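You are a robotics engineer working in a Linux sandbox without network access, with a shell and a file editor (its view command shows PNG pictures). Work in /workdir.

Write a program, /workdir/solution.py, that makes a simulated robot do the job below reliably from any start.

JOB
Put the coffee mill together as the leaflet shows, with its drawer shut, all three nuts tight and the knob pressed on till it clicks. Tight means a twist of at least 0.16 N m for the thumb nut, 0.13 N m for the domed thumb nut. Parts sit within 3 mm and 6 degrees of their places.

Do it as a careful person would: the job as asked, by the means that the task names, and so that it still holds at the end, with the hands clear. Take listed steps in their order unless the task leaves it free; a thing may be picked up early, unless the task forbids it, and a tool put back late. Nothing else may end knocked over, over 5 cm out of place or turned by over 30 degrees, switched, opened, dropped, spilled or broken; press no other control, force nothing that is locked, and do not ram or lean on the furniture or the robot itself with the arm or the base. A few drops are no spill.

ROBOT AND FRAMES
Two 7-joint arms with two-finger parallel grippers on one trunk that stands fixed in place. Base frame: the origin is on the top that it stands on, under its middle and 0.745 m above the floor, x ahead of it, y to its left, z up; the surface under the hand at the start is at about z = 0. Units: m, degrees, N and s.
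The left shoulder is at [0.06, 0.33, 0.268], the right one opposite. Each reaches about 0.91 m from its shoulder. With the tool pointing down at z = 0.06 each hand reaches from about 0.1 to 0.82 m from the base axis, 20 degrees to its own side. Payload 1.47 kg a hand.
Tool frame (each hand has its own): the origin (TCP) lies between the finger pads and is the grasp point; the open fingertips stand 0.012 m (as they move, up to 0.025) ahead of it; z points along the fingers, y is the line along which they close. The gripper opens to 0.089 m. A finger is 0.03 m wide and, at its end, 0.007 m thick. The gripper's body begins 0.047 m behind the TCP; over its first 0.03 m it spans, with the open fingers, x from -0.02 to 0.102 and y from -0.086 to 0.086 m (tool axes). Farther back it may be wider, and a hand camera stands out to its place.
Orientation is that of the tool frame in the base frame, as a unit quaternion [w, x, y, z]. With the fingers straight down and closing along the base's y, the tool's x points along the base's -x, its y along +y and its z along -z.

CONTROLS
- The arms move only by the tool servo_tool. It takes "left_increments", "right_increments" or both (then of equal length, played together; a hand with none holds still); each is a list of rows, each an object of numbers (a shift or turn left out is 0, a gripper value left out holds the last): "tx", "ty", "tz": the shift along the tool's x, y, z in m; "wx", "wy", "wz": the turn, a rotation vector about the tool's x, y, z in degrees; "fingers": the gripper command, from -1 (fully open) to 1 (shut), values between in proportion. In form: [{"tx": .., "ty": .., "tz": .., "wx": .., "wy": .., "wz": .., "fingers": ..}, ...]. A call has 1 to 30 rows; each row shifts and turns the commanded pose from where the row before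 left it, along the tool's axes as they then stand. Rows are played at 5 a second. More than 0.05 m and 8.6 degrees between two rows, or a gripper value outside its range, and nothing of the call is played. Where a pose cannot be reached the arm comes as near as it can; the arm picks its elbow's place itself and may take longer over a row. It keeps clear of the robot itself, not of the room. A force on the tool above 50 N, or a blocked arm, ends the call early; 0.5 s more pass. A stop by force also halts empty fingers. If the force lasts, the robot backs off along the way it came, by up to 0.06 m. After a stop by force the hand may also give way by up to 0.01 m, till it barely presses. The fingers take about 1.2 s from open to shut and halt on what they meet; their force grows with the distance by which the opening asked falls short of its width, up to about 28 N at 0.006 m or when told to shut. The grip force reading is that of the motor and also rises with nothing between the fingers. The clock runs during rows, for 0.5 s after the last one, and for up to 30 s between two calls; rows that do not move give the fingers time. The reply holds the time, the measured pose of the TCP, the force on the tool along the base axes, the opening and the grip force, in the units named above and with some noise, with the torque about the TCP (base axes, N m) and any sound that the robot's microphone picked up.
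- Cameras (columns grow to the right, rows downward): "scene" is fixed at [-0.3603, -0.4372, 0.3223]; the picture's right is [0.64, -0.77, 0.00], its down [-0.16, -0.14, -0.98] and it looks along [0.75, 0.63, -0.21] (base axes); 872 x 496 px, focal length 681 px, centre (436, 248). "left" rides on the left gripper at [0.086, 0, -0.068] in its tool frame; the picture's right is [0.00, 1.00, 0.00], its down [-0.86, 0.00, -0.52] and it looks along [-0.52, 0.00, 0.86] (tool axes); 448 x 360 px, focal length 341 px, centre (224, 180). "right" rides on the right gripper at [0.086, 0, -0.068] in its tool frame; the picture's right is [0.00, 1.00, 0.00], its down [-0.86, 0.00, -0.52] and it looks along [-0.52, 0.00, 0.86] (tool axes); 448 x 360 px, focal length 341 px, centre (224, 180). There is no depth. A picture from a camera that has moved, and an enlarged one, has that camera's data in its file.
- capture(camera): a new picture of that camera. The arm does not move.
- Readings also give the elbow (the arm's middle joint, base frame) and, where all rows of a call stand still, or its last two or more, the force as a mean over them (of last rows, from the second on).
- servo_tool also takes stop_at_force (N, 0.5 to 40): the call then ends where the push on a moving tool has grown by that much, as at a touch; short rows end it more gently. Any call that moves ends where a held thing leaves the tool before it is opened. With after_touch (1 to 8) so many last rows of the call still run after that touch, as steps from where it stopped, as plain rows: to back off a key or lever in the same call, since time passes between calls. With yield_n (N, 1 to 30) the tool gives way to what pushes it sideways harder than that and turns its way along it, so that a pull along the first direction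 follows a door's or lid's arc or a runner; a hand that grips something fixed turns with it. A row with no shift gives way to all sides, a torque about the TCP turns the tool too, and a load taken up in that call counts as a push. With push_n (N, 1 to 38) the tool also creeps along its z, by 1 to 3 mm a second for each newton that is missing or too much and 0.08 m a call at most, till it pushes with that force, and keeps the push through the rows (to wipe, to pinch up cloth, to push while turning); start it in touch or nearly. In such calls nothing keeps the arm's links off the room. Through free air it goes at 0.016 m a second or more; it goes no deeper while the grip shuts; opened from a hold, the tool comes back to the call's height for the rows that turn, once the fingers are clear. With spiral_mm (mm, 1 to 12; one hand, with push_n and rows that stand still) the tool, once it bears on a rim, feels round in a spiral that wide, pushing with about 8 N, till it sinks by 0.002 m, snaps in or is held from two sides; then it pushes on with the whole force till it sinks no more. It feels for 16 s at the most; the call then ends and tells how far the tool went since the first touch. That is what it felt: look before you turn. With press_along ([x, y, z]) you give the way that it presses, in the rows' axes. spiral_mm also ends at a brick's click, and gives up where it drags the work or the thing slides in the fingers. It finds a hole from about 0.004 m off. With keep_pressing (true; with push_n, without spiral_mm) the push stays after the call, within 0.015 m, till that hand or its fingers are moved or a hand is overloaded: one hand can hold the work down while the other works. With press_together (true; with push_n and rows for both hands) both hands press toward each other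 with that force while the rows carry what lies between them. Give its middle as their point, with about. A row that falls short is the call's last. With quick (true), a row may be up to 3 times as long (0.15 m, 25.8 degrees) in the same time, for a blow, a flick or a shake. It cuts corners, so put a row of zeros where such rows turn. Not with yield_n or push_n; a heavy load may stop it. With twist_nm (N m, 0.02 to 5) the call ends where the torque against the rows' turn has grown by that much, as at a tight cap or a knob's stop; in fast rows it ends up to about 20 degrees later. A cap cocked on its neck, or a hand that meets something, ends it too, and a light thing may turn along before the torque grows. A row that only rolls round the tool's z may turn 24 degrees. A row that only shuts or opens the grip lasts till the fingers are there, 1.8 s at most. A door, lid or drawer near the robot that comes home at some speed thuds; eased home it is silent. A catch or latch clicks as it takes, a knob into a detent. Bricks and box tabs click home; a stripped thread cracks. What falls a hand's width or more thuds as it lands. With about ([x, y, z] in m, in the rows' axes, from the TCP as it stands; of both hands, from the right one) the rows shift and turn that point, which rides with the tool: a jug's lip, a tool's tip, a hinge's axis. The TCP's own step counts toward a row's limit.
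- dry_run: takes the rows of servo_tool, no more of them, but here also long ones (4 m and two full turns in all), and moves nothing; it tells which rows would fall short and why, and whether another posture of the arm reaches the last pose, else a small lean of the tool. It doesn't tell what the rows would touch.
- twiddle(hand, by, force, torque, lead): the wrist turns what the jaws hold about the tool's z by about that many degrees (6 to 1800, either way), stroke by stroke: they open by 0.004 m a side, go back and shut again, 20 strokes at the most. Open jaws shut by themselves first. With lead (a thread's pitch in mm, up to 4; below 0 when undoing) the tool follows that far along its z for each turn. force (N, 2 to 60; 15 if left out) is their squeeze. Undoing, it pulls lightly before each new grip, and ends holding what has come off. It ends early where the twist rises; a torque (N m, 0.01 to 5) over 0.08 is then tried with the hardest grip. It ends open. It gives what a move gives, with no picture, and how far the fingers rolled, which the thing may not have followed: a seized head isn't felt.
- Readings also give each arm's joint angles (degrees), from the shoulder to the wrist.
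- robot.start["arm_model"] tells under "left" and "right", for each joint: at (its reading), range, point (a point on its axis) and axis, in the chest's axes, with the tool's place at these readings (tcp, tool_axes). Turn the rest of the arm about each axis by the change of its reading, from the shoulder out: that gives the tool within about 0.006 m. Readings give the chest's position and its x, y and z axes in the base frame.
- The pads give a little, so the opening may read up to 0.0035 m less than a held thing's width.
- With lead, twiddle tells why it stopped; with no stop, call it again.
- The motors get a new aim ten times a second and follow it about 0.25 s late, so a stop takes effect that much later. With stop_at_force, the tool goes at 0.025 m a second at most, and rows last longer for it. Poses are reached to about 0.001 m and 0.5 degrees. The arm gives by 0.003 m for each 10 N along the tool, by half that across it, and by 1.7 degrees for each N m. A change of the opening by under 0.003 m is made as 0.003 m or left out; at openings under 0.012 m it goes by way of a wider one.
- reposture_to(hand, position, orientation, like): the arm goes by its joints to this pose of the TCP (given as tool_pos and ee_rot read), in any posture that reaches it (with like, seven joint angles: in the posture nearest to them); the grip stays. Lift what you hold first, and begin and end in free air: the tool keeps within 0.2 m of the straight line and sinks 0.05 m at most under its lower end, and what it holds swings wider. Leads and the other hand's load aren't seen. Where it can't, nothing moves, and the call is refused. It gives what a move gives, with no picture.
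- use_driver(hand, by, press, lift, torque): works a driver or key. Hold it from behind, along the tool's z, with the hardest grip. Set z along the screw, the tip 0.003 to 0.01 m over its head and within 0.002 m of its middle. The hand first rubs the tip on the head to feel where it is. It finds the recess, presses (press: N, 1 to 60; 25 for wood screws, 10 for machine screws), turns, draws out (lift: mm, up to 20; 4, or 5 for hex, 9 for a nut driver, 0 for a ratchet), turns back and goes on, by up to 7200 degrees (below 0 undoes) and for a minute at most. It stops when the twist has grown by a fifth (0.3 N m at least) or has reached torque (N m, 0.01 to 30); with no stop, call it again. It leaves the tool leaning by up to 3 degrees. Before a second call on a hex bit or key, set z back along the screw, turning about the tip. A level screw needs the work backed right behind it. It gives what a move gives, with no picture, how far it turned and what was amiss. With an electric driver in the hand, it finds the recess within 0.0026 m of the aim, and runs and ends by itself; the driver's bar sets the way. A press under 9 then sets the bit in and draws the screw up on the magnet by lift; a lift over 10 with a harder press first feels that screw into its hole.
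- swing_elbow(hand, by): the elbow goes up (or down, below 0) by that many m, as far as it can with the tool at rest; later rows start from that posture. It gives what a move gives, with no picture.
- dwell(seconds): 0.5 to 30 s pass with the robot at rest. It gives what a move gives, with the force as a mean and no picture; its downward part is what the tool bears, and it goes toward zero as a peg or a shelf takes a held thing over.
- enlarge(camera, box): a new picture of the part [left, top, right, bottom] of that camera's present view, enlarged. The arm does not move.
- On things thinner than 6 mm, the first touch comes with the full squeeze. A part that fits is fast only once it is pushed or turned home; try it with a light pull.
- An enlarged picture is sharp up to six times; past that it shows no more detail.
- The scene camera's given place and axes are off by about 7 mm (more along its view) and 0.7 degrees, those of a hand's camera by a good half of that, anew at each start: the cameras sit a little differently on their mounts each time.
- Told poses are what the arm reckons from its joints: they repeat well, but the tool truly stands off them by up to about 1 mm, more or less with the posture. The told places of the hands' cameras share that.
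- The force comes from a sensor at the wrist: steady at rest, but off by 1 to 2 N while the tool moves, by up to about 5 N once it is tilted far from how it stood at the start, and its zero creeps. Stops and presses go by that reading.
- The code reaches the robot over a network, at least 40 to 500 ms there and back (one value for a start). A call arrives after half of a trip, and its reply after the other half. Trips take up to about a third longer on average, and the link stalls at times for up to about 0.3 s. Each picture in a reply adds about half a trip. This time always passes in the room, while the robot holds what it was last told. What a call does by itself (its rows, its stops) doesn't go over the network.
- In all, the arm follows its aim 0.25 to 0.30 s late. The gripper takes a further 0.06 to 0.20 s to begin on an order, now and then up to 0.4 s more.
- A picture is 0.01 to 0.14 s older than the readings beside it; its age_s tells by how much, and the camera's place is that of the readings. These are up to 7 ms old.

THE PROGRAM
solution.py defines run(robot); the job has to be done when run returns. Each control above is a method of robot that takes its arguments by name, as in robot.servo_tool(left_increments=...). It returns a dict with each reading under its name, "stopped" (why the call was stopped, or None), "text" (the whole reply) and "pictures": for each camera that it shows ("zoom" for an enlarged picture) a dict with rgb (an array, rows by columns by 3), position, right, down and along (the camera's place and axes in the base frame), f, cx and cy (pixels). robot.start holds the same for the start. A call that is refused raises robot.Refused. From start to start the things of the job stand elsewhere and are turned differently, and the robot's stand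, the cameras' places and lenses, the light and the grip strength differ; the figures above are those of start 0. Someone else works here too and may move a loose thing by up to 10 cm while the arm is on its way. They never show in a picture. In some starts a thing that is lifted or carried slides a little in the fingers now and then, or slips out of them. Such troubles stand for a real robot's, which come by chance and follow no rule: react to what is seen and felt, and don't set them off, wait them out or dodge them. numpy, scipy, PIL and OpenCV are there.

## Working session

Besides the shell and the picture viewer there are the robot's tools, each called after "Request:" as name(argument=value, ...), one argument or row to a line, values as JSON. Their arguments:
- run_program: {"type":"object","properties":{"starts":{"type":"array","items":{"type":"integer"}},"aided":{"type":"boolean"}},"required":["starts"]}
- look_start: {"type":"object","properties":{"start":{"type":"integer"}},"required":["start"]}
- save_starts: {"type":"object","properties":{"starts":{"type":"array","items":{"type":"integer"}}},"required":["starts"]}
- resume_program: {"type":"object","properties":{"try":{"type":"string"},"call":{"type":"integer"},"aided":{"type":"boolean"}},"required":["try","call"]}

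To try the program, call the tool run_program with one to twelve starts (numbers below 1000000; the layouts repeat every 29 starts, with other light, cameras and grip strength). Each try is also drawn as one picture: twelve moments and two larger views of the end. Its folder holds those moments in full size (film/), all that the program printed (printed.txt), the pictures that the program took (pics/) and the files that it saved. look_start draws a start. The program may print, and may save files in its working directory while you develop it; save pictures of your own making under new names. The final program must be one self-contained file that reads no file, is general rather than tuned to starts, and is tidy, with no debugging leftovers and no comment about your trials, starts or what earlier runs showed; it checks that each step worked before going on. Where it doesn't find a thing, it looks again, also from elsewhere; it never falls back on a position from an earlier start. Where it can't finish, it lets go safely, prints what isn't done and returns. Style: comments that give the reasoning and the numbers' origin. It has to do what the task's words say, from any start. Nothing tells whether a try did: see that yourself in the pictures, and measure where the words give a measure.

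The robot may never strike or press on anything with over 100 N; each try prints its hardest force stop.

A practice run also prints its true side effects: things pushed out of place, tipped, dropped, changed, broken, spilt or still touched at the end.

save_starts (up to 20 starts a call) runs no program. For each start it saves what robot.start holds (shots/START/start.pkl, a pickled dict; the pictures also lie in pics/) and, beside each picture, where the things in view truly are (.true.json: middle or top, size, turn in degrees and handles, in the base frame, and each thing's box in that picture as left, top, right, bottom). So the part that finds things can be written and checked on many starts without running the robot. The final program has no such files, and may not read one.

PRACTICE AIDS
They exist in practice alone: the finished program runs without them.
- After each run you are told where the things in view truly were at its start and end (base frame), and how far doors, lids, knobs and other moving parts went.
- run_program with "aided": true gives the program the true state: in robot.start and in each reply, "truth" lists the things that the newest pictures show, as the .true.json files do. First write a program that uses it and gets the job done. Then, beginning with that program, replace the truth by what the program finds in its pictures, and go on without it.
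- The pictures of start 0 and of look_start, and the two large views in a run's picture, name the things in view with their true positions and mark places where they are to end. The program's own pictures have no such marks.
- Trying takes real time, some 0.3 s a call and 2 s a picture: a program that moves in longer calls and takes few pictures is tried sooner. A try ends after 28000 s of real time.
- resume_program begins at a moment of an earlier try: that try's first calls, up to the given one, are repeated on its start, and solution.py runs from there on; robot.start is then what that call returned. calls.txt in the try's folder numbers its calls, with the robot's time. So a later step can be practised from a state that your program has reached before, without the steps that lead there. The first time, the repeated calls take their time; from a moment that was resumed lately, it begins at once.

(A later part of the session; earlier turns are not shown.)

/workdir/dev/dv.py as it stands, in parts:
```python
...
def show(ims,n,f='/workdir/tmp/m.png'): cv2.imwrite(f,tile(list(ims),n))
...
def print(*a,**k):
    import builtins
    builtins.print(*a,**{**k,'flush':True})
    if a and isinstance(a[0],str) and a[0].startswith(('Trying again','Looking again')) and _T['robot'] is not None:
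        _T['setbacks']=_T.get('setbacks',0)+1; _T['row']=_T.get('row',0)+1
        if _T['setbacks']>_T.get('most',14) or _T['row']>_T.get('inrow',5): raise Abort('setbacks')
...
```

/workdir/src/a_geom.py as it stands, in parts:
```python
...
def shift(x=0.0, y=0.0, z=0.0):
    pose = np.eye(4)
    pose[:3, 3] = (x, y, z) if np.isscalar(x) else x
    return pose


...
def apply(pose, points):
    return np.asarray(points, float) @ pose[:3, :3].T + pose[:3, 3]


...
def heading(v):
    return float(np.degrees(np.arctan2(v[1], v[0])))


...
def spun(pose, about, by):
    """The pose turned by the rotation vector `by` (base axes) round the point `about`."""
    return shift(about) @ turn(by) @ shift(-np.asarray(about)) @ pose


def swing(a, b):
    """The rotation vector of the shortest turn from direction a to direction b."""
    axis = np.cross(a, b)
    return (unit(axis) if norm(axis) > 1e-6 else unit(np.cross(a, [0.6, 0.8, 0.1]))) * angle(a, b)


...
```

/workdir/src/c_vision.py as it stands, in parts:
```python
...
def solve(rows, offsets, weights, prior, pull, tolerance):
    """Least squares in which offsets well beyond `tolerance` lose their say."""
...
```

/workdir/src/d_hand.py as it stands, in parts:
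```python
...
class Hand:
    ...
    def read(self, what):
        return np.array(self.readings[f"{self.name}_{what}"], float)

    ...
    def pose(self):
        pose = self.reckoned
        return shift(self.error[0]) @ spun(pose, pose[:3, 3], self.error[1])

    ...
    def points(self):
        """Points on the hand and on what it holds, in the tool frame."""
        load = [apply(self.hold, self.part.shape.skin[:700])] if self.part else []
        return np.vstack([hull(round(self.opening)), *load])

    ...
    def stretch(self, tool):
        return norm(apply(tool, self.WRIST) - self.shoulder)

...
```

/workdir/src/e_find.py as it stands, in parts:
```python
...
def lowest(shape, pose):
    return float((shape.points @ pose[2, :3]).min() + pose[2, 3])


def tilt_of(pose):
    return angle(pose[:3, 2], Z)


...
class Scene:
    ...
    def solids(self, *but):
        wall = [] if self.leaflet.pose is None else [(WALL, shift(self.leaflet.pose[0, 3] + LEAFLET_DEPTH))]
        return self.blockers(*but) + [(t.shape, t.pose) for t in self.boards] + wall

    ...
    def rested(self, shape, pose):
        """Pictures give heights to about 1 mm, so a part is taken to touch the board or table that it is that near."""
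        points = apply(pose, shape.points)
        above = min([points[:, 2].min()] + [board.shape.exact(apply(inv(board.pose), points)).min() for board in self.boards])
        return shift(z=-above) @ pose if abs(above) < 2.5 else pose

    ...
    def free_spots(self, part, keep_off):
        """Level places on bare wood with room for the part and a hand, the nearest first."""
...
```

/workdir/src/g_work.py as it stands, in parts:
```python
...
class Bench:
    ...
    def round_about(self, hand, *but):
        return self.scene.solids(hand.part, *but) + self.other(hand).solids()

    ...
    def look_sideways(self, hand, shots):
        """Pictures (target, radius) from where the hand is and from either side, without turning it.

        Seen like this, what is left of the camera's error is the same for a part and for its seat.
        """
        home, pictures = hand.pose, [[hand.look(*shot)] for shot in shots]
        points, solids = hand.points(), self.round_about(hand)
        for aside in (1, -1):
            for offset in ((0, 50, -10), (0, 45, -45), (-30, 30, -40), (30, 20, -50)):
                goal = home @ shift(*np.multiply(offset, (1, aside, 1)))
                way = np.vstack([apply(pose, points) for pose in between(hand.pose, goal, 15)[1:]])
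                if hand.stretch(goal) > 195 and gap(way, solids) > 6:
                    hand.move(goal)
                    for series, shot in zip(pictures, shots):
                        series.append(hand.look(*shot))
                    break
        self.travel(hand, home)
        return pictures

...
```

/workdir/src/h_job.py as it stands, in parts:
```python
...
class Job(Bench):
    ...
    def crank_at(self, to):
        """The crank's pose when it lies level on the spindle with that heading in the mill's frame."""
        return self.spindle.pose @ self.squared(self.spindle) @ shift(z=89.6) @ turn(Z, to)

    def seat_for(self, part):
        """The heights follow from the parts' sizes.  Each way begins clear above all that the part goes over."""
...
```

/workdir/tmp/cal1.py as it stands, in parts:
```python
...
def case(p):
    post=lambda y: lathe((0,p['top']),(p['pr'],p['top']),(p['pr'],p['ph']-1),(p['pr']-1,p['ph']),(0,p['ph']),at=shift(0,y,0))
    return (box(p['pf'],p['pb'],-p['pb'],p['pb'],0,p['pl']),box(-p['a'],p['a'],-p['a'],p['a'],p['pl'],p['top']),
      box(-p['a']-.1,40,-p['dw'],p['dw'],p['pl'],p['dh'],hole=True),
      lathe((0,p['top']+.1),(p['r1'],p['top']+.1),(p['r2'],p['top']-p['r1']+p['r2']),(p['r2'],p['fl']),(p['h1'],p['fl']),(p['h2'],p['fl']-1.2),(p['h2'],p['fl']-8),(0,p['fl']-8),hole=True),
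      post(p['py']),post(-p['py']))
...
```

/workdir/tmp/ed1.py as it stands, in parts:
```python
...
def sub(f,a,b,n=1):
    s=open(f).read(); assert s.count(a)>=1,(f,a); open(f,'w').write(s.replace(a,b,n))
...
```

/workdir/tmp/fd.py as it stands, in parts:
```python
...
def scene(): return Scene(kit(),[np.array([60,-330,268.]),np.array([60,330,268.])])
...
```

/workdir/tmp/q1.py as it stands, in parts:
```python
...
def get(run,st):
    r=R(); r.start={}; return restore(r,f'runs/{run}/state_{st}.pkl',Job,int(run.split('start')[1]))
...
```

```bash
cd /workdir && cat dev/mock.py dev/full.py dev/dv.py tmp/q1.py tmp/ed1.py dev/build.py
```

```text
"""kinematic mock: runs the job on a found state without the simulator. usage: mock.py RUN [state]"""
import os; os.environ['OMP_NUM_THREADS']=os.environ['OPENBLAS_NUM_THREADS']='1'
import sys; sys.path.insert(0,'/workdir/dev')
import dv
from dv import *
class Refused(Exception): pass
class Mock:
    Refused=Refused
    def __init__(s): s.start={}; s.n=0; s.worst={}
    def attach(s,b):
        s.b=b; s.q={h.name:h.read('joint angles') for h in b.hands}; s.T={h.name:h.reckoned for h in b.hands}; s.w={h.name:h.opening for h in b.hands}; s.H={h.name:h for h in b.hands}; s.stop=0
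        for h in b.hands: h.error=np.zeros(3),np.zeros(3)
    def reply(s,stopped=None,text=''):
        r={'stopped':stopped,'text':text}; s.n+=1
        for k,T in s.T.items(): r.update({k+'_tool_pos':T[:3,3]/1000,k+'_ee_rot':np.roll(Rotation.from_matrix(T[:3,:3]).as_quat(),1),k+'_joint angles':s.q[k],k+'_gripper_width':s.w[k]/1000,k+'_wrist_force':np.zeros(3)})
        return r
    def watch(s,k,q):
        h=s.H[k]; bones=h.joints.bones(q)[:-4]; sc=s.b.scene
        g=gap(bones,[x for x in sc.solids(h.part) if x[0] not in(FOOT,ARM_BASE)],90)
        o=s.b.other(h); d=KDTree(o.joints.bones(s.q[o.name])).query(h.joints.bones(q))[0].min()
        for key,v in(('room',g),('arms',d)):
            if v<s.worst.get(key,(1e9,))[0]: s.worst[key]=(round(v),k,s.step)
    def play(s,k,rows,dry=False):
        T,q=s.T[k],s.q[k]
        for i,r in enumerate(rows):
            N=T@shift(*[1000*r.get(a,0) for a in('tx','ty','tz')])@turn([r.get(a,0) for a in('wx','wy','wz')])
            for P in (between(T,N,30)[1:] if apart(T,N)>(1e-6,1e-6) else []):
                q2=s.H[k].joints.solve(P,q)
                if q2 is None:
                    if not dry: print('   SHORT',k,P[:3,3],q); s.T[k],s.q[k]=T,q
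                    return False
                q=q2
            T=N
            if not dry:
                if 'fingers' in r: s.w[k]=max(FULL_OPEN*(1-r['fingers'])/2,s.stop if r['fingers']>.9 else 0)
                if i%3==0: s.watch(k,q)
        if not dry: s.T[k],s.q[k]=T,q
        return True
    def servo_tool(s,push_n=None,**kw):
        k='left' if 'left_increments' in kw else 'right'
        return s.reply(None if s.play(k,kw[k+'_increments']) else 'short','heard: snap' if push_n else '')
    def dry_run(s,**kw):
        k='left' if 'left_increments' in kw else 'right'
        return {'text':'ok' if s.play(k,kw[k+'_increments'],True) else 'fall short'}
    def reposture_to(s,hand,position,orientation,like):
        a,c=s.q[hand],np.array(like)
        for t in np.linspace(0,1,8): s.watch(hand,a+t*(c-a))
        s.q[hand]=c; s.T[hand]=s.H[hand].joints.forward(c); return s.reply()
    def twiddle(s,hand,by,lead,torque):
        s.play(hand,[{'tz':by/360000*lead}]); return s.reply('torque asked' if torque>SNUG and s.b.nut_low(s.T[hand]) else None)
class Pic:
    def __init__(s,T): s.eye=(T@CAMERA)[:3,3]
Hand.look=lambda h,*a:Pic(h.pose)
dv.fit=lambda shape,pose,*a,**k:pose
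dv.agreement=lambda *a,**k:.8
dv.levelled=lambda shape,pose,*a:pose
Bench.see_in_hand=lambda b,h,near,**k:(.8,near)
_pick=Bench.pick
def pick(b,part,plan):
    R.stop=plan.width
    try: _pick(b,part,plan)
    finally: R.stop=0
Bench.pick=pick
def lower(b,h,seat,i):
    for st in(*seat.way,np.eye(4)): h.move(seat.pose(i,st)@inv(h.hold))
Bench.lower=lower; Job.slide_in=lower
def look_for(b,t,p): t.pose=KEEP[t]
Bench.look_for=look_for
_lose=Thing.lose; KEEP={}
def lose(t): KEEP[t]=t.pose; _lose(t)
Thing.lose=lose
def square(b):
    b.look_closer(apply(b.spindle.pose,SQUARE.middle),14); b.sq=getattr(b,'sq',0)+1; return 30 if b.sq==1 else 0
Job.measure_square=square
def crank(b):
    b.look_closer(b.crank_at(0)[:3,3],92,blockers=[])
    if getattr(b,'pointing',0): b.crank.pose=b.crank_at(CRANK_HEADING+(8 if b.pointing==1 else 0)); b.pointing+=1
    if b.knob.due is not None: b.knob.pose=b.crank.pose@shift(CRANK_ARM,0,11)
    return heading(b.in_mill(b.crank)[:,0])
Job.measure_crank=crank
_pc=Job.point_crank
def pc(b): b.pointing=1; _pc(b); b.pointing=0
Job.point_crank=pc
Job.nut_low=lambda b,T:any(n.due is not None and norm((n.pose-T)[:2,3])<5 and T[2,3]<(b.scene.case.pose@n.due)[2,3]+n.sites[0].pose[2,3]-n.sites[0].band/2+tip_ahead(n.sites[0].width)+1.5 for n in(*b.nuts,b.dome))
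out=[]
def trace(*a,show=None):
    if a[0] in('plan','setting down','making room','to seat','holding'): out.append(' '.join(str(round(x,1) if isinstance(x,float) else np.round(x) if isinstance(x,np.ndarray) else x) for x in (a[:6] if a[0]=='plan' else a)))
def checkpoint(b,part):
    R.step=part.name
    if part.done:
        t=time.process_time(); line=' | '.join(out); out.clear()
        if len(sys.argv)>3 or 'down' in line or 'room' in line or 'Trying' in line or t-R.t>8 or any(float(x)>6 for x in re.findall(r'(?:left|right|holding) (\d+\.\d)',line)): print('  ',f'[{t-R.t:.0f}s]',line)
        R.t=t
import re,builtins
def pr(*a,**k): out.append(' '.join(map(str,a)))
dv.trace,dv.checkpoint,dv.print=trace,checkpoint,pr
run=sys.argv[1]; R=Mock(); print=builtins.print
b=restore(R,f'/workdir/runs/{run}/state_{sys.argv[2] if len(sys.argv)>2 else "found"}.pkl',Job,int(run.split('start')[1])); R.attach(b); R.t=time.process_time(); R.step='start'
for p in b.scene.parts:
    if p.due is None:
        if p.shape is KNOB and abs(tilt_of(p.pose)-90)<25: p.pose=spun(p.pose,p.middle,swing(p.pose[:3,2],p.pose[:3,2]*[1,1,0]))
        p.pose=b.scene.rested(p.shape,p.pose)
print(run); b.assemble(); b.stand_clear()
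if out: print('   LEFT',' | '.join(out)[:1500])
print('   ->',[p.name for p in b.scene.parts if not p.done] or 'done','calls',R.n,'cpu',round(time.process_time()),R.worst,flush=True)
import os; os.environ['OMP_NUM_THREADS']=os.environ['OPENBLAS_NUM_THREADS']='1'
import sys,json; sys.path.insert(0,'/workdir/dev')
import dv
dv.cv2.setNumThreads(1)
def run(robot):
    cfg=json.load(open('/workdir/dev/cfg.json')); start=os.getcwd().split('start')[-1]
    dv._T.update({**cfg['all'],**cfg.get(start,{})})
    try: dv.run(dv.Counted(robot))
    except dv.Abort as e: print('ABORT',e)
    print('real',round(dv.time.time()-dv._T['t0']),'cpu',round(dv.time.process_time()))
"""dev helpers: loads src pieces into one namespace"""
import glob,pickle,sys,json,time,os
_ns=globals()
for _f in sorted(glob.glob('/workdir/src/*.py')):
    exec(compile(open(_f).read(),_f,'exec'),_ns)
sys.path.insert(0,'/workdir/tmp')
from m2 import tile
np.set_printoptions(precision=2,suppress=True,linewidth=170)
def toolpose(s,h):
    q=s[h+'_ee_rot']; T=shift(np.array(s[h+'_tool_pos'])*1000); T[:3,:3]=Rotation.from_quat([*q[1:],q[0]]).as_matrix(); return T
def overlay(pic,items,k=2,flip=True,most=900,gain=1.0,crop=None):
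    im=cv2.resize(np.clip(pic.rgb[:,:,::-1]*gain,0,255).astype(np.uint8),None,fx=k,fy=k,interpolation=cv2.INTER_CUBIC)
    for sh,po in items:
        _,px,_=outline(sh,po,pic,most)
        for u,v in px: 
            a,b=int(round((u+.5)*k-.5)),int(round((v+.5)*k-.5))
            im[b,a]=(0,255,0)
            if k>1.4: im[b,a-1]=(0,255,0)
    if crop is not None:
        c=pic.project(crop[0])*k; r=int(crop[1]*pic.scale(crop[0])*k)
        im=cv2.resize(cv2.getRectSubPix(im,(2*r,2*r),(float(c[0]),float(c[1]))),(crop[2],crop[2]),interpolation=cv2.INTER_AREA)
    return im[::-1,::-1].copy() if flip else im
def show(ims,n,f='/workdir/tmp/m.png'): cv2.imwrite(f,tile(list(ims),n))
def label(im,t):
    for i,l in enumerate(str(t).split('\n')): cv2.putText(im,l,(3,13+14*i),0,.42,(0,255,255),1)
    return im
from scipy.spatial import cKDTree
def shapefit(make,P,groups,free=None,reaches=(3,2,1.2,.8,.6,.5,.4),mounts=None,slack=(10,10,10,20,20,20),cell=.5,most=700,verbose=True,psig=3):
    """groups: list of [pose, pictures, (slack)]; mounts: dict key->4x4 to be refined (pictures have .key)"""
    P=dict(P); free=list(P) if free is None else free; keys=list(mounts or {})
    ng=len(groups); n=len(free)+6*ng+6*len(keys)
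    firsts=[g[0].copy() for g in groups]
    for reach in reaches:
        S=Shape(*make(P),cell=cell)
        L0=np.concatenate([p.lines() for p in make(P)])
        cnt=np.ceil(norm(L0[:,1]-L0[:,0],axis=1)/(2.5*cell)).astype(int); sh=np.concatenate([(np.arange(k)+.5)/k for k in cnt])[:,None]
        def dense(L): L=np.repeat(L,cnt,0); return L[:,0]+sh*(L[:,1]-L[:,0])
        D0=dense(L0); tree=cKDTree(D0); dD=[]
        for k in free:
            L1=np.concatenate([p.lines() for p in make({**P,k:P[k]+.001})]); dD.append((dense(L1)-D0)/.001)
        R,O,W=[],[],[]
        prior=np.zeros(n); pull=np.zeros(n); prior[:len(free)]=1/psig**2
        for gi,g in enumerate(groups):
            pose,pics=g[:2]; mid=apply(pose,S.middle); o=len(free)+6*gi
            prior[o:o+6]=1/np.array(g[2] if len(g)>2 else slack,float)**2
            pull[o:o+6]=prior[o:o+6]*np.r_[apply(firsts[gi],S.middle)-mid,rotvec(firsts[gi]@inv(pose))]
            for p in pics:
                x,d,off,c=match(S,pose,p,reach,most)
                if not len(x): continue
                r=np.zeros((len(x),n)); idx=tree.query(apply(inv(pose),x))[1]
                for j in range(len(free)): r[:,j]=((dD[j][idx]@pose[:3,:3].T)*d).sum(1)
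                r[:,o:o+6]=motion_rows(x,d,mid)
                if keys:
                    m=len(free)+6*ng+6*keys.index(p.key); A=p.pose[:3,:3]
                    r[:,m:m+6]=-motion_rows((x-p.eye)@A,d@A,np.zeros(3))
                R.append(r);O.append(off);W.append(c)
        prior[len(free)+6*ng:]=np.tile([1/25]*3+[1]*3,len(keys))
        R,O,W=map(np.concatenate,(R,O,W))
        st=solve(R,O,W/(2*reach)**2,np.diag(prior),pull,.4*reach)
        for j,k in enumerate(free): P[k]+=st[j]
        for gi,g in enumerate(groups):
            s=st[len(free)+6*gi:][:6]; g[0]=shift(s[:3])@spun(g[0],apply(g[0],S.middle),s[3:])
        for ki,k in enumerate(keys):
            s=st[len(free)+6*ng+6*ki:][:6]; mounts[k]=mounts[k]@shift(s[:3])@turn(s[3:])
        if keys:
            for g in groups:
                for p in g[1]: p.set_mount(mounts[p.key])
    if verbose:
        print({k:round(float(v),2) for k,v in P.items()}); e=np.abs(O-R@st)
        print('median resid',np.median(e[W>.5]).round(3),'clear',W.mean().round(2))
        for g in groups: print(' pose',g[0][:3,3],rotvec(g[0]))
        for k in keys: print(' mount',k,mounts[k][:3,3],rotvec(mounts[k]))
    return P,Shape(*make(P),cell=cell)

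def load(run,mounts=None):
    L=pickle.load(open(f'/workdir/runs/{run}/log.pkl','rb')); out=[]
    for e in L:
        t=dict(rgb=cv2.imdecode(e['rgb'],1),f=e['f'],cx=e['centre'][0]+.5,cy=e['centre'][1]+.5,position=e['told'][:3,3]/1000,right=e['told'][:3,0],down=e['told'][:3,1],along=e['told'][:3,2])
        p=Picture(t,e['tool'],(mounts or {}).get(e['hand'],np.eye(4)),fingers(e['tool'],e['opening'])); p.name,p.key,p.opening,p.c=e['name'],e['hand'],e['opening'],e.get('c'); out.append(p)
    return out
def truth(s):
    T={}
    for f in glob.glob(f'/workdir/shots/{s%29}/pics/*.true.json'):
        for t in json.load(open(f))['things']: T[t['name'],tuple(t['centre'])]=t
    return list(T.values())
RUNS=sorted(d.split('/')[-2] for d in glob.glob('/workdir/runs/009*/log.pkl')+glob.glob('/workdir/runs/010*/log.pkl'))
NAMES={'grounds drawer':DRAWER,'burr spindle':SPINDLE,'burr ring':RING,'copper hopper':HOPPER,'bridge bar':BRIDGE,'half lid':LID,'notched wheel':WHEEL,'mill crank':CRANK,'thumb nut':NUT,'crank knob':KNOB,'domed thumb nut':DOME}
def tilt(T): return angle(T[:3,2],Z)
_T={'n':0,'robot':None}
def trace(*a,show=None):
    rb=_T['robot']; tag=''
    if show is not None and rb is not None:
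        _T['n']+=1; tag=f"[v{_T['n']}]"
        ims=[overlay(p,show[1],1,most=350) for p in show[0]]; cv2.imwrite(f"v{_T['n']}.jpg",tile(ims,len(ims)))
    print(f"#{rb.n}" if rb else '',*[round(float(x),2) if isinstance(x,(float,np.floating)) else np.round(x,1) if isinstance(x,np.ndarray) else x for x in a],tag,flush=True)
class Abort(BaseException): pass
def print(*a,**k):
    import builtins
    builtins.print(*a,**{**k,'flush':True})
    if a and isinstance(a[0],str) and a[0].startswith(('Trying again','Looking again')) and _T['robot'] is not None:
        _T['setbacks']=_T.get('setbacks',0)+1; _T['row']=_T.get('row',0)+1
        if _T['setbacks']>_T.get('most',14) or _T['row']>_T.get('inrow',5): raise Abort('setbacks')
class Counted:
    def __init__(s,robot,n=0): s._r=robot; s.n=n; s.start=robot.start; s.Refused=robot.Refused; _T['robot']=s; s.last=s.truth=None
    def __getattr__(s,k):
        f=getattr(s._r,k)
        def g(**kw):
            if time.time()-_T['t0']>_T.get('limit',4500): raise Abort('real time')
            s.n+=1; a={x:(f'{len(y)} rows' if x.endswith('increments') else y) for x,y in kw.items()}
            try: s.last=r=f(**kw)
            except s.Refused as e:
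                open('log.txt','a').write(f'#{s.n} {k} {a} REFUSED {e}\n'); raise
            if r.get('truth'): s.truth={i:x for i,x in enumerate(r['truth'])}
            t=r.get('text',''); t=t[:t.find('truth')] if 'truth' in t else t
            open('log.txt','a').write(f'#{s.n} {k} {a} stopped={r.get("stopped")} | '+t.replace('\n',' | ')+'\n'); return r
        return g
def save(b,name):
    sc=b.scene; kind=lambda t:[k for k in('BOARD','HOLDER','BATTENS') if _ns[k] is t.shape][0]
    st=dict(done=[p.done for p in sc.parts],arm_model=_T['robot'].start['arm_model'],wide={k:_T['robot'].start['pictures'][k] for k in('left','right')},parts=[(p.pose,p.due) for p in sc.parts],case=sc.case.pose,leaflet=sc.leaflet.pose,boards=[(kind(t),t.pose) for t in sc.boards],bare=sc.bare,cloth=getattr(sc,'cloth',None),
      hands=[{k:(sc.parts.index(v) if k=='part' and v else v) for k,v in vars(h).items() if k not in('robot','readings','joints')} for h in b.hands],readings={k:v for k,v in b.hands[0].readings.items() if k!='pictures'})
    b.hands[0].servo([{}]); n=_T['robot'].n
    pickle.dump(st,open(f'state_{name}.pkl','wb')); print(f'=== saved {name} at call {n}  t={b.hands[0].readings["t"]} cpu={time.process_time():.0f}',flush=True)
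def restore(robot,path,cls,start):
    st=pickle.load(open(path,'rb')); s0=pickle.load(open(f'/workdir/shots/{start%29}/start.pkl','rb'))
    robot.start={**s0,**st['readings'],**{k:v for k,v in robot.start.items() if k!='pictures' and v is not None}}; robot.start['pictures']=st.get('wide') or s0['pictures']
    if 'arm_model' in st: robot.start['arm_model']=st['arm_model']
    b=cls(robot); sc=b.scene
    for p,d in zip(sc.parts,st.get('done',())): p.done=d
    for p,(T,f) in zip(sc.parts,st['parts']): p.pose,p.due=T,(None if f is False else f)
    sc.case.pose,sc.leaflet.pose,sc.bare=st['case'],st['leaflet'],st['bare']; sc.boards=[Thing(k,_ns[k],T) for k,T in st['boards']]
    if st.get('cloth') is not None: sc.cloth=st['cloth']
    for h,d in zip(b.hands,st['hands']):
        vars(h).update(d); h.part=sc.parts[d['part']] if d['part'] is not None else None
    return b
def report(b):
    for p in b.scene.parts: print(p.name,'MISSING' if p.pose is None else (p.middle.round().tolist(),round(tilt_of(p.pose))),end='; ')
    print([ (t.pose[:2,3].round().tolist(),t.shape is HOLDER) for t in b.scene.boards[1::2]],None if b.scene.leaflet.pose is None else b.scene.leaflet.pose[:2,3])
def runpic(f,mount=np.eye(4),opening=FULL_OPEN,wood=None):
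    j=json.load(open(f[:-4]+'.json')); j['rgb']=cv2.imread(f)[:,:,::-1].copy()
    p=Picture(j,None,mount,(),wood); p.tool=p.told@inv(CAMERA); p.blockers=fingers(p.tool,opening); p.file=f; return p
def runsurvey(run,state='found'):
    st=pickle.load(open(f'/workdir/runs/{run}/state_{state}.pkl','rb')); P=[]
    for h in st['hands']:
        P+=[runpic(f,h['mount'],wood=h['wood']) for f in sorted(glob.glob(f'/workdir/runs/{run}/pics/*_{h["name"]}.png'))[1:9]]
    return P,st
def logpics(run):
    """pictures of a run with call number, hand and opening, matched to log.txt"""
    d=glob.glob(f'/workdir/runs/{run}*')[0]; import re
    files=[f for f in sorted(glob.glob(d+'/pics/*.png'),key=lambda f:int(os.path.basename(f).split('_')[0])) if not os.path.basename(f).startswith('000')]
    ev=[]; op={'left':FULL_OPEN,'right':FULL_OPEN}
    for l in open(d+'/log.txt'):
        for h in op:
            m=re.search(h+r'_gripper_width: ([-0-9.]+)',l)
            if m: op[h]=float(np.clip(1000*float(m.group(1)),0,FULL_OPEN))
        m=re.match(r"#(\d+) (capture|enlarge) \{'camera': '(\w+)'",l)
        if m and 'REFUSED' not in l: ev.append((int(m.group(1)),m.group(3),op.get(m.group(3))))
    return {n:(f,h,o) for (n,h,o),f in zip(ev,files[-len(ev):])}
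def getpics(run,calls,st):
    L=logpics(run); H={h['name']:h for h in st['hands']}; out=[]
    for n in calls:
        if n in L:
            f,h,o=L[n]; p=runpic(f,H[h]['mount'],o,H[h]['wood']); p.key=h; p.n=n; p.f0=p.f; out.append(p)
    return out

def truth_of(name):
    rb=_T['robot']; out=[]
    for t in (getattr(rb,'truth',None) or {}).values():
        if name.split()[-1] in t['name'] or 'case' in t['name']: out.append((t['name'].split()[-1],[round(1000*x) for x in t['centre']],t.get('yaw',t.get('turn'))))
    return out

class Skipped(Thing):
    done=property(lambda s:True,lambda s,v:None)
def checkpoint(b,part):
    if _T['robot'] is None: return
    import resource
    if part is None:
        report(b)
        for p in b.scene.parts:
            if p.name in _T.get('skip',()): p.__class__=Skipped
    if part is None or part.done:
        _T['row']=0
        save(b,'found' if part is None else f's{b.scene.parts.index(part)}'); print('real',round(time.time()-_T.setdefault('t0',time.time())),'MB',resource.getrusage(0).ru_maxrss//1024,flush=True)
        if _T.get('until','')==(part.name if part else 'found'): raise Abort('as planned')
_T['t0']=time.time()
import sys; sys.path.insert(0,'dev')
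from dv import *
import dv
class R:
    start={}; Refused=ValueError
def get(run,st):
    r=R(); r.start={}; return restore(r,f'runs/{run}/state_{st}.pkl',Job,int(run.split('start')[1]))
if __name__=='__main__':
    b=get('026_start4','s4'); w=b.scene.parts[9]; print(w.pose, tilt_of(w.pose)); print(b.spindle.pose)
    t=time.time(); p=best_plan(b.scene,b.hands,w,b.seat_for(w)); print(p and p.cost,time.time()-t)
    b=get('026_start5','s11'); k=b.knob; print(k.pose,tilt_of(k.pose),lowest(KNOB,k.pose))
    for t in b.scene.parts: print(t.name,t.middle,round(tilt_of(t.pose)))
    t=time.time(); p=best_plan(b.scene,b.hands,k,b.seat_for(k)); print(p and (p.cost,p.hand.name),time.time()-t)
    print([h.pose[:3,3] for h in b.hands], len(hull(30)))
import re
def sub(f,a,b,n=1):
    s=open(f).read(); assert s.count(a)>=1,(f,a); open(f,'w').write(s.replace(a,b,n))
def between(f,a,b,new):
    s=open(f).read(); i=s.index(a); j=s.index(b,i) if b else len(s); open(f,'w').write(s[:i]+new+s[j:])
"""concatenates src into one file, without dev hooks"""
import glob,ast,sys,re
out=[]
for f in sorted(glob.glob('/workdir/src/*.py')):
    s=open(f).read(); lines=s.split('\n'); drop=set()
    for node in ast.walk(ast.parse(s)):
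        if isinstance(node,ast.Expr) and isinstance(node.value,ast.Call) and getattr(node.value.func,'id','') in('trace','checkpoint'):
            drop|=set(range(node.lineno-1,node.end_lineno))
    out.append('\n'.join(l for i,l in enumerate(lines) if i not in drop).strip('\n'))
s='\n\n\n'.join(out)+'\n'; ast.parse(s)
open(sys.argv[1] if len(sys.argv)>1 else '/workdir/solution.py','w').write(s); print(len(s.split('\n')),'lines')
```

```bash
cd /workdir && mkdir -p tmp/mk && cat > dev/mockall.sh <<'E'
#!/bin/bash
cd /workdir
R=${@:-$(ls -d runs/02[5-9]_start*/state_found.pkl | cut -d/ -f2)}
echo $R | tr ' ' '\n' | xargs -P2 -I{} sh -c 'timeout 500 python3 dev/mock.py {} > tmp/mk/{}.txt 2>&1'
for r in $R; do cut -c1-700 tmp/mk/$r.txt; done
E
chmod +x dev/mockall.sh; timeout 570 dev/mockall.sh 027_start6 027_start9 027_start11 027_start13 028_start14 028_start15 028_start19 028_start23 028_start26 028_start27
```

```text
(no output)
```

```bash
cd /workdir; pgrep -af mock.py; ls -la tmp/mk; for f in tmp/mk/*.txt; do cut -c1-600 $f; done
```

```text
total 24
drwxr-xr-x 2 agent agent 4096 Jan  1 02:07 .
drwxr-xr-x 7 agent agent 4096 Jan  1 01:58 ..
-rw-r--r-- 1 agent agent 2312 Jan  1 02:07 027_start11.txt
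-rw-r--r-- 1 agent agent 2070 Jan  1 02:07 027_start13.txt
-rw-r--r-- 1 agent agent    0 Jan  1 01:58 027_start6.txt
-rw-r--r-- 1 agent agent    0 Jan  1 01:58 027_start9.txt
-rw-r--r-- 1 agent agent  927 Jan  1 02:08 028_start14.txt
-rw-r--r-- 1 agent agent  499 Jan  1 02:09 028_start15.txt
027_start11
   SHORT left [137.23 510.    85.56] [-68.52 -39.3   -1.15 176.88  -1.08  42.41 -68.61]
   SHORT left [137.23 526.67  80.56] [-70.16 -36.56   0.07 175.47   0.05  41.08 109.85]
   SHORT left [137.09 509.59  86.01] [-69.4  -39.53   0.11 176.91   0.09  42.64 -69.39]
   SHORT left [137.23 510.    85.56] [-69.41 -39.3    0.11 176.89   0.09  42.41 -69.39]
   SHORT left [137.23 526.67  80.56] [-70.16 -36.56   0.07 175.47   0.05  41.08 109.85]
   SHORT left [137.09 509.59  86.01] [-69.4  -39.53   0.11 176.91   0.09  42.64 -69.39]
   SHORT left [137.23 510.    85.56] [-69.41 -39.3    0.11 176.89   0.09  42.41 -69.39]
   SHORT left [137.23 526.67  80.56] [-70.16 -36.56   0.07 175.47   0.05  41.08 109.85]
   SHORT left [137.09 509.59  86.01] [-69.4  -39.53   0.11 176.91   0.09  42.64 -69.39]
   LEFT setting down [117. 560.   0.] 0.0 7.6 | plan drawer left 0.3 tilt 15 | to seat drawer 0.5 tilt 0 | plan drawer left 0.5 tilt 0 | Trying again, as the left arm didn't get there (short). | to seat drawer 1.2 tilt 0 | plan drawer left 1.2 tilt 0 | Trying again, as the left arm didn't get there (short). | to seat drawer 2.5 tilt 0 | plan drawer left 2.5 tilt 0 | Trying again, as the left arm didn't get there (short). | setting down [117. 560.   0.] 0.0 3.2 | plan drawer left 1.2 tilt 30 | to seat drawer 0.5 tilt 0 | plan drawer left 0.5 tilt 0 | Trying again, as the left arm didn't get the
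   -> ['drawer', 'spindle', 'burr ring', 'hopper', 'bridge bar', 'thumb nut', 'thumb nut', 'half lid', 'half lid', 'notched wheel', 'crank', 'domed nut', 'knob'] calls 107 cpu 18 {'room': (90, 'right', 'start'), 'arms': (376, 'left', 'drawer')}
027_start13
   SHORT left [186.84 150.38  72.55] [ 57.56 -32.23  -0.2  174.88  -0.19  37.35  54.66]
   SHORT left [186.84 150.38  72.55] [ 57.56 -32.23  -0.2  174.88  -0.19  37.35  54.66]
   SHORT left [186.84 150.38  72.55] [ 57.57 -32.23  -0.21 174.88  -0.19  37.35  54.66]
   SHORT left [186.84 150.38  72.55] [ 57.56 -32.23  -0.2  174.88  -0.19  37.35  54.66]
   SHORT left [186.84 150.38  72.55] [ 57.56 -32.23  -0.2  174.88  -0.19  37.35  54.66]
   SHORT left [186.84 150.38  72.55] [ 57.57 -32.23  -0.21 174.88  -0.19  37.35  54.66]
   SHORT left [186.84 150.38  72.55] [ 57.56 -32.23  -0.2  174.88  -0.19  37.35  54.66]
   SHORT left [186.84 150.38  72.55] [ 57.56 -32.23  -0.2  174.88  -0.19  37.35  54.66]
   SHORT left [186.84 150.38  72.55] [ 57.57 -32.23  -0.21 174.88  -0.19  37.35  54.66]
   LEFT setting down [201. 548.   0.] 0.0 None | plan drawer left 0.3 tilt 15 | to seat drawer 0.1 tilt 0 | plan drawer left 0.1 tilt 0 | Trying again, as the left arm didn't get there (short). | to seat drawer 2.0 tilt 0 | Trying again, as the left arm didn't get there (short). | to seat drawer 4.0 tilt 0 | Trying again, as the left arm didn't get there (short). | setting down [201. 548.   0.] 0.0 6.0 | to seat drawer 0.1 tilt 0 | plan drawer left 0.1 tilt 0 | Trying again, as the left arm didn't get there (short). | to seat drawer 2.0 tilt 0 | Trying again, as the left arm didn't get there (
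   -> ['drawer', 'spindle', 'burr ring', 'hopper', 'bridge bar', 'thumb nut', 'thumb nut', 'half lid', 'half lid', 'notched wheel', 'crank', 'domed nut', 'knob'] calls 125 cpu 17 {'room': (90, 'left', 'start'), 'arms': (402, 'left', 'drawer')}
028_start14
   SHORT left [193.18 126.18  68.72] [ 64.35 -24.9    0.45 173.9  -29.71  27.3  -90.57]
   SHORT left [193.18 126.18  68.72] [ 64.35 -24.9    0.45 173.9  -29.71  27.3  -90.57]
   SHORT left [193.18 126.18  68.72] [ 64.35 -24.9    0.45 173.9  -29.71  27.3  -90.57]
   [6s] to seat drawer 1.3 tilt 15 | plan drawer left 1.3 tilt 15 | Trying again, as the left arm didn't get there (short). | to seat drawer 2.3 tilt 15 | Trying again, as the left arm didn't get there (short). | to seat drawer 4.3 tilt 15 | Trying again, as the left arm didn't get there (short). | setting down [261. 523.   0.] 0.0 6.3 | to seat drawer 0.1 tilt 0 | plan drawer left 0.1 tilt 0
   [12s] to seat domed nut 6.5 tilt 75 | plan domed nut left 6.5 tilt 15 | holding 2.1 right 18.5
   [10s] to seat knob 7.0 tilt 30 | plan knob right 7.0 tilt 61
   -> done calls 513 cpu 65 {'room': (90, 'right', 'start'), 'arms': (199, 'left', 'crank')}
028_start15
   [11s] setting down [201. 548.   0.] 0.0 None | plan drawer left 1.3 tilt 30 | to seat drawer 0.1 tilt 0 | plan drawer left 0.1 tilt 0
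   [11s] to seat thumb nut 0.9 tilt 0 | plan thumb nut right 0.9 tilt 0
   [48s] setting down [ 285. -128.   20.] 90.0 None | plan domed nut right 2.8 tilt 15 | to seat domed nut 4.8 tilt 30 | plan domed nut left 4.8 tilt 60 | holding 2.2 right 18.5
   -> done calls 521 cpu 110 {'room': (88, 'left', 'half lid'), 'arms': (203, 'left', 'domed nut')}
```

```bash
cd /workdir && python3 - <<'E'
import sys; sys.path.insert(0,'tmp')
from ed1 import *
sub('src/g_work.py','if hand.stretch(goal) > 212 and gap(way, solids) > 6:','if hand.joints.solve(goal, angles) is not None and gap(way, solids) > 6:')
sub('src/g_work.py','''        points, solids = hand.points(), self.round_about(hand)
        for aside in (1, -1):''','''        points, solids, angles = hand.points(), self.round_about(hand), hand.read("joint angles")
        for aside in (1, -1):''')
sub('dev/mock.py',"print('   SHORT',k,P[:3,3],q)","print('   SHORT',k,P[:3,3],q,[f.name for f in __import__('traceback').extract_stack()[-8:-4]])")
E
timeout 575 dev/mockall.sh 027_start6 027_start9 027_start11 027_start13 028_start14 028_start19 028_start23 028_start26 028_start27 027_start8
```

```text
027_start6
   [11s] to seat thumb nut 0.9 tilt 0 | plan thumb nut left 0.9 tilt 0
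   [17s] to seat domed nut 2.1 tilt 0 | plan domed nut left 2.1 tilt 0 | holding 4.2 left 0
   STUCK domed nut Trying again, as no way was found to handle the knob. | Trying again, as no way was found to handle the knob. | Trying again, as no way was found to handle the knob. | Trying again, as no way was found to handle the knob.
027_start9
   [9s] to seat spindle 4.4 tilt 60 | plan spindle left 4.4 tilt 27
   [9s] to seat domed nut 2.1 tilt 0 | plan domed nut right 2.1 tilt 0 | holding 2.1 right 18.5
   STUCK domed nut Trying again, as no way was found to handle the knob. | Trying again, as no way was found to handle the knob. | Trying again, as no way was found to handle the knob. | Trying again, as no way was found to handle the knob.
027_start11
   [7s] setting down [117. 560.   0.] 0.0 7.6 | plan drawer left 0.3 tilt 15 | to seat drawer 0.5 tilt 0 | plan drawer left 0.5 tilt 0
   [10s] to seat thumb nut 0.9 tilt 0 | plan thumb nut left 0.9 tilt 0
   [8s] to seat half lid 1.0 tilt 0 | plan half lid right 1.0 tilt 0
   [16s] to seat domed nut 2.8 tilt 30 | plan domed nut right 2.8 tilt 9 | holding 2.1 right 18.5
   [13s] setting down [297. -91.  24.] 90.0 7.2 | plan knob right 1.4 tilt 15 | to seat knob 3.4 tilt 60 | plan knob right 3.4 tilt 30
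   -> done calls 516 cpu 80 {'room': (90, 'right', 'start'), 'arms': (203, 'left', 'crank')}
027_start13
   [12s] setting down [201. 548.   0.] 0.0 None | plan drawer left 0.3 tilt 15 | to seat drawer 0.1 tilt 0 | plan drawer left 0.1 tilt 0
   [24s] setting down [276. 488.  15.] 90.0 None | plan spindle left 2.3 tilt 1 | to seat spindle 3.2 tilt 60 | plan spindle left 3.2 tilt 30
   [11s] to seat thumb nut 0.9 tilt 0 | plan thumb nut right 0.9 tilt 0
   [13s] to seat thumb nut 3.3 tilt 45 | plan thumb nut left 3.3 tilt 12
   [13s] to seat domed nut 2.1 tilt 0 | plan domed nut left 2.1 tilt 0 | holding 2.1 right 18.5
   -> done calls 517 cpu 105 {'room': (90, 'left', 'start'), 'arms': (173, 'left', 'thumb nut')}
028_start14
   [10s] to seat domed nut 6.5 tilt 75 | plan domed nut left 6.5 tilt 15 | holding 2.1 right 18.5
   [9s] to seat knob 7.0 tilt 30 | plan knob right 7.0 tilt 61
   -> done calls 477 cpu 57 {'room': (90, 'right', 'start'), 'arms': (199, 'left', 'crank')}
028_start19
   [11s] to seat spindle 4.3 tilt 45 | plan spindle left 4.3 tilt 11
   [14s] to seat domed nut 2.1 tilt 0 | plan domed nut left 2.1 tilt 0 | holding 2.1 right 18.5
   -> done calls 470 cpu 66 {'room': (90, 'left', 'start'), 'arms': (203, 'left', 'crank')}
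028_start23
   [8s] to seat drawer 6.3 tilt 15 | plan drawer left 6.3 tilt 15
   [10s] to seat thumb nut 0.9 tilt 0 | plan thumb nut left 0.9 tilt 0
   [7s] to seat domed nut 2.1 tilt 0 | plan domed nut right 2.1 tilt 0 | holding 2.1 right 18.5
   [16s] setting down [ 301. -149.   24.] 90.0 None | plan knob right 0.7 tilt 15 | to seat knob 3.3 tilt 60 | plan knob left 3.3 tilt 30
   -> done calls 496 cpu 74 {'room': (90, 'right', 'start'), 'arms': (203, 'left', 'crank')}
028_start26
   [9s] to seat domed nut 2.1 tilt 0 | plan domed nut right 2.1 tilt 0 | holding 2.1 right 18.5
   -> done calls 485 cpu 55 {'room': (90, 'left', 'start'), 'arms': (184, 'left', 'domed nut')}
028_start27
   [11s] to seat spindle 4.1 tilt 45 | plan spindle left 4.1 tilt 21
   STUCK thumb nut making room notched wheel [356. 324.  10.] | plan notched wheel left 2.9 tilt 0 | Trying again, as no way was found to handle the thumb nut. | Trying again, as no way was found to handle the thumb nut. | Trying again, as no way was found to handle the thumb nut. | Trying again, as no way was found to handle the thumb nut.
027_start8
   STUCK start to seat drawer 6.4 tilt 15 | plan drawer left 6.4 tilt 15 | Trying again, as no hand can get at the drawer. | Trying again, as no hand can get at the drawer. | Trying again, as no hand can get at the drawer. | Trying again, as no hand can get at the drawer.
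```

```bash
cd /workdir && cat > tmp/q2.py <<'E'
import sys; sys.path.insert(0,'tmp')
from q1 import *
def upto(run,k):
    b=get(run,'found'); sc=b.scene
    for p in sc.parts:
        if p.shape is KNOB and abs(tilt_of(p.pose)-90)<25: p.pose=spun(p.pose,p.middle,swing(p.pose[:3,2],p.pose[:3,2]*[1,1,0]))
        p.pose=sc.rested(p.shape,p.pose)
    for p in sc.parts[:k]:
        if p.shape is DRAWER: p.due=shift(-CASE_HALF,0,PLINTH_TOP)
        elif p.shape is CRANK: p.due=inv(sc.case.pose)@b.crank_at(CRANK_HEADING)
        else:
            s=b.seat_for(p); p.due=inv(sc.case.pose)@s.base.pose@s.places[0]
        p.pose=sc.case.pose@p.due; p.done=True
    return b
def plot(b,f='tmp/m.png',extra=()):
    sc=b.scene; k=.9; im=np.full((int(760*k),int(1300*k),3),255,np.uint8)
    def px(P): return np.c_[(700-P[:,1])*k,(700-P[:,0])*k].astype(int)
    for (u,v) in px(CELLS[~sc.bare]): cv2.circle(im,(u,v),2,(225,225,225),-1)
    for sh,po in sc.solids():
        if sh is WALL: continue
        for u,v in px(apply(po,sh.points)): cv2.circle(im,(u,v),0,(0,0,0),-1)
    for P in extra:
        for u,v in px(np.atleast_2d(P)): cv2.circle(im,(u,v),3,(0,0,255),-1)
    for x in range(0,700,100): cv2.putText(im,str(x),(2,int((700-x)*k)),0,.4,(255,0,0),1)
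    for y in range(-500,700,100): cv2.putText(im,str(y),(int((700-y)*k),12),0,.4,(255,0,0),1)
    if f: cv2.imwrite(f,im)
    return im
if __name__=='__main__':
    ims=[]
    for run,k in(('027_start6',12),('027_start9',12),('028_start27',5),('027_start2',5)):
        b=upto(run,k)
        for p in b.scene.parts[k:k+2]: print(run,p.name,p.middle,p.pose[:3,2],round(tilt_of(p.pose)),'low',round(lowest(p.shape,p.pose),1),'spots',b.scene.free_spots(p,[]))
        print(' case',b.scene.case.pose[:2,3],heading(b.scene.case.pose[:,0]))
        ims.append(cv2.resize(plot(b,None,[b.scene.parts[k].middle]+b.scene.free_spots(b.scene.parts[k],[])),None,fx=.7,fy=.7,interpolation=cv2.INTER_AREA))
    show(ims,2)
E
python3 tmp/q2.py
```

```text
027_start6 knob [ 195.48 -218.73   13.58] [ 0.7  -0.71  0.  ] 90 low 0.0 spots [array([ 288., -136.,   10.]), array([ 144., -152.,    0.]), array([ 244., -324.,    0.])]
 case [285.71  81.18] -90.16267091663232
027_start9 knob [ 196.19 -237.62   13.58] [-0.39  0.92 -0.  ] 90 low 0.0 spots [array([ 288., -132.,   10.]), array([ 144., -168.,    0.]), array([ 244., -324.,    0.])]
 case [348.42  89.76] -0.06928693025842513
028_start27 thumb nut [ 496.16 -251.46    7.  ] [-0. -0.  1.] 0 low 0.0 spots [array([ 540., -276.,    0.]), array([ 292., -316.,    0.]), array([ 152., -140.,    0.])]
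028_start27 thumb nut [244.6    9.56  13.29] [-0.04  0.79 -0.61] 128 low 0.0 spots [array([ 152., -136.,    0.]), array([108., 148.,   0.]), array([360., 308.,  10.])]
 case [286.6   93.04] -177.6269174340045
027_start2 thumb nut [ 365.79 -282.52    8.63] [ 0.14 -0.05 -0.99] 171 low 0.0 spots [array([ 296., -316.,    0.]), array([ 112., -152.,    0.]), array([ 540., -280.,    0.])]
027_start2 thumb nut [357.59 -35.79  17.44] [-0.  0.  1.] 0 low 10.4 spots [array([148., 140.,   0.]), array([344., 276.,  10.]), array([ 112., -152.,    0.])]
 case [348.39  89.22] 0.11100742360373093
```

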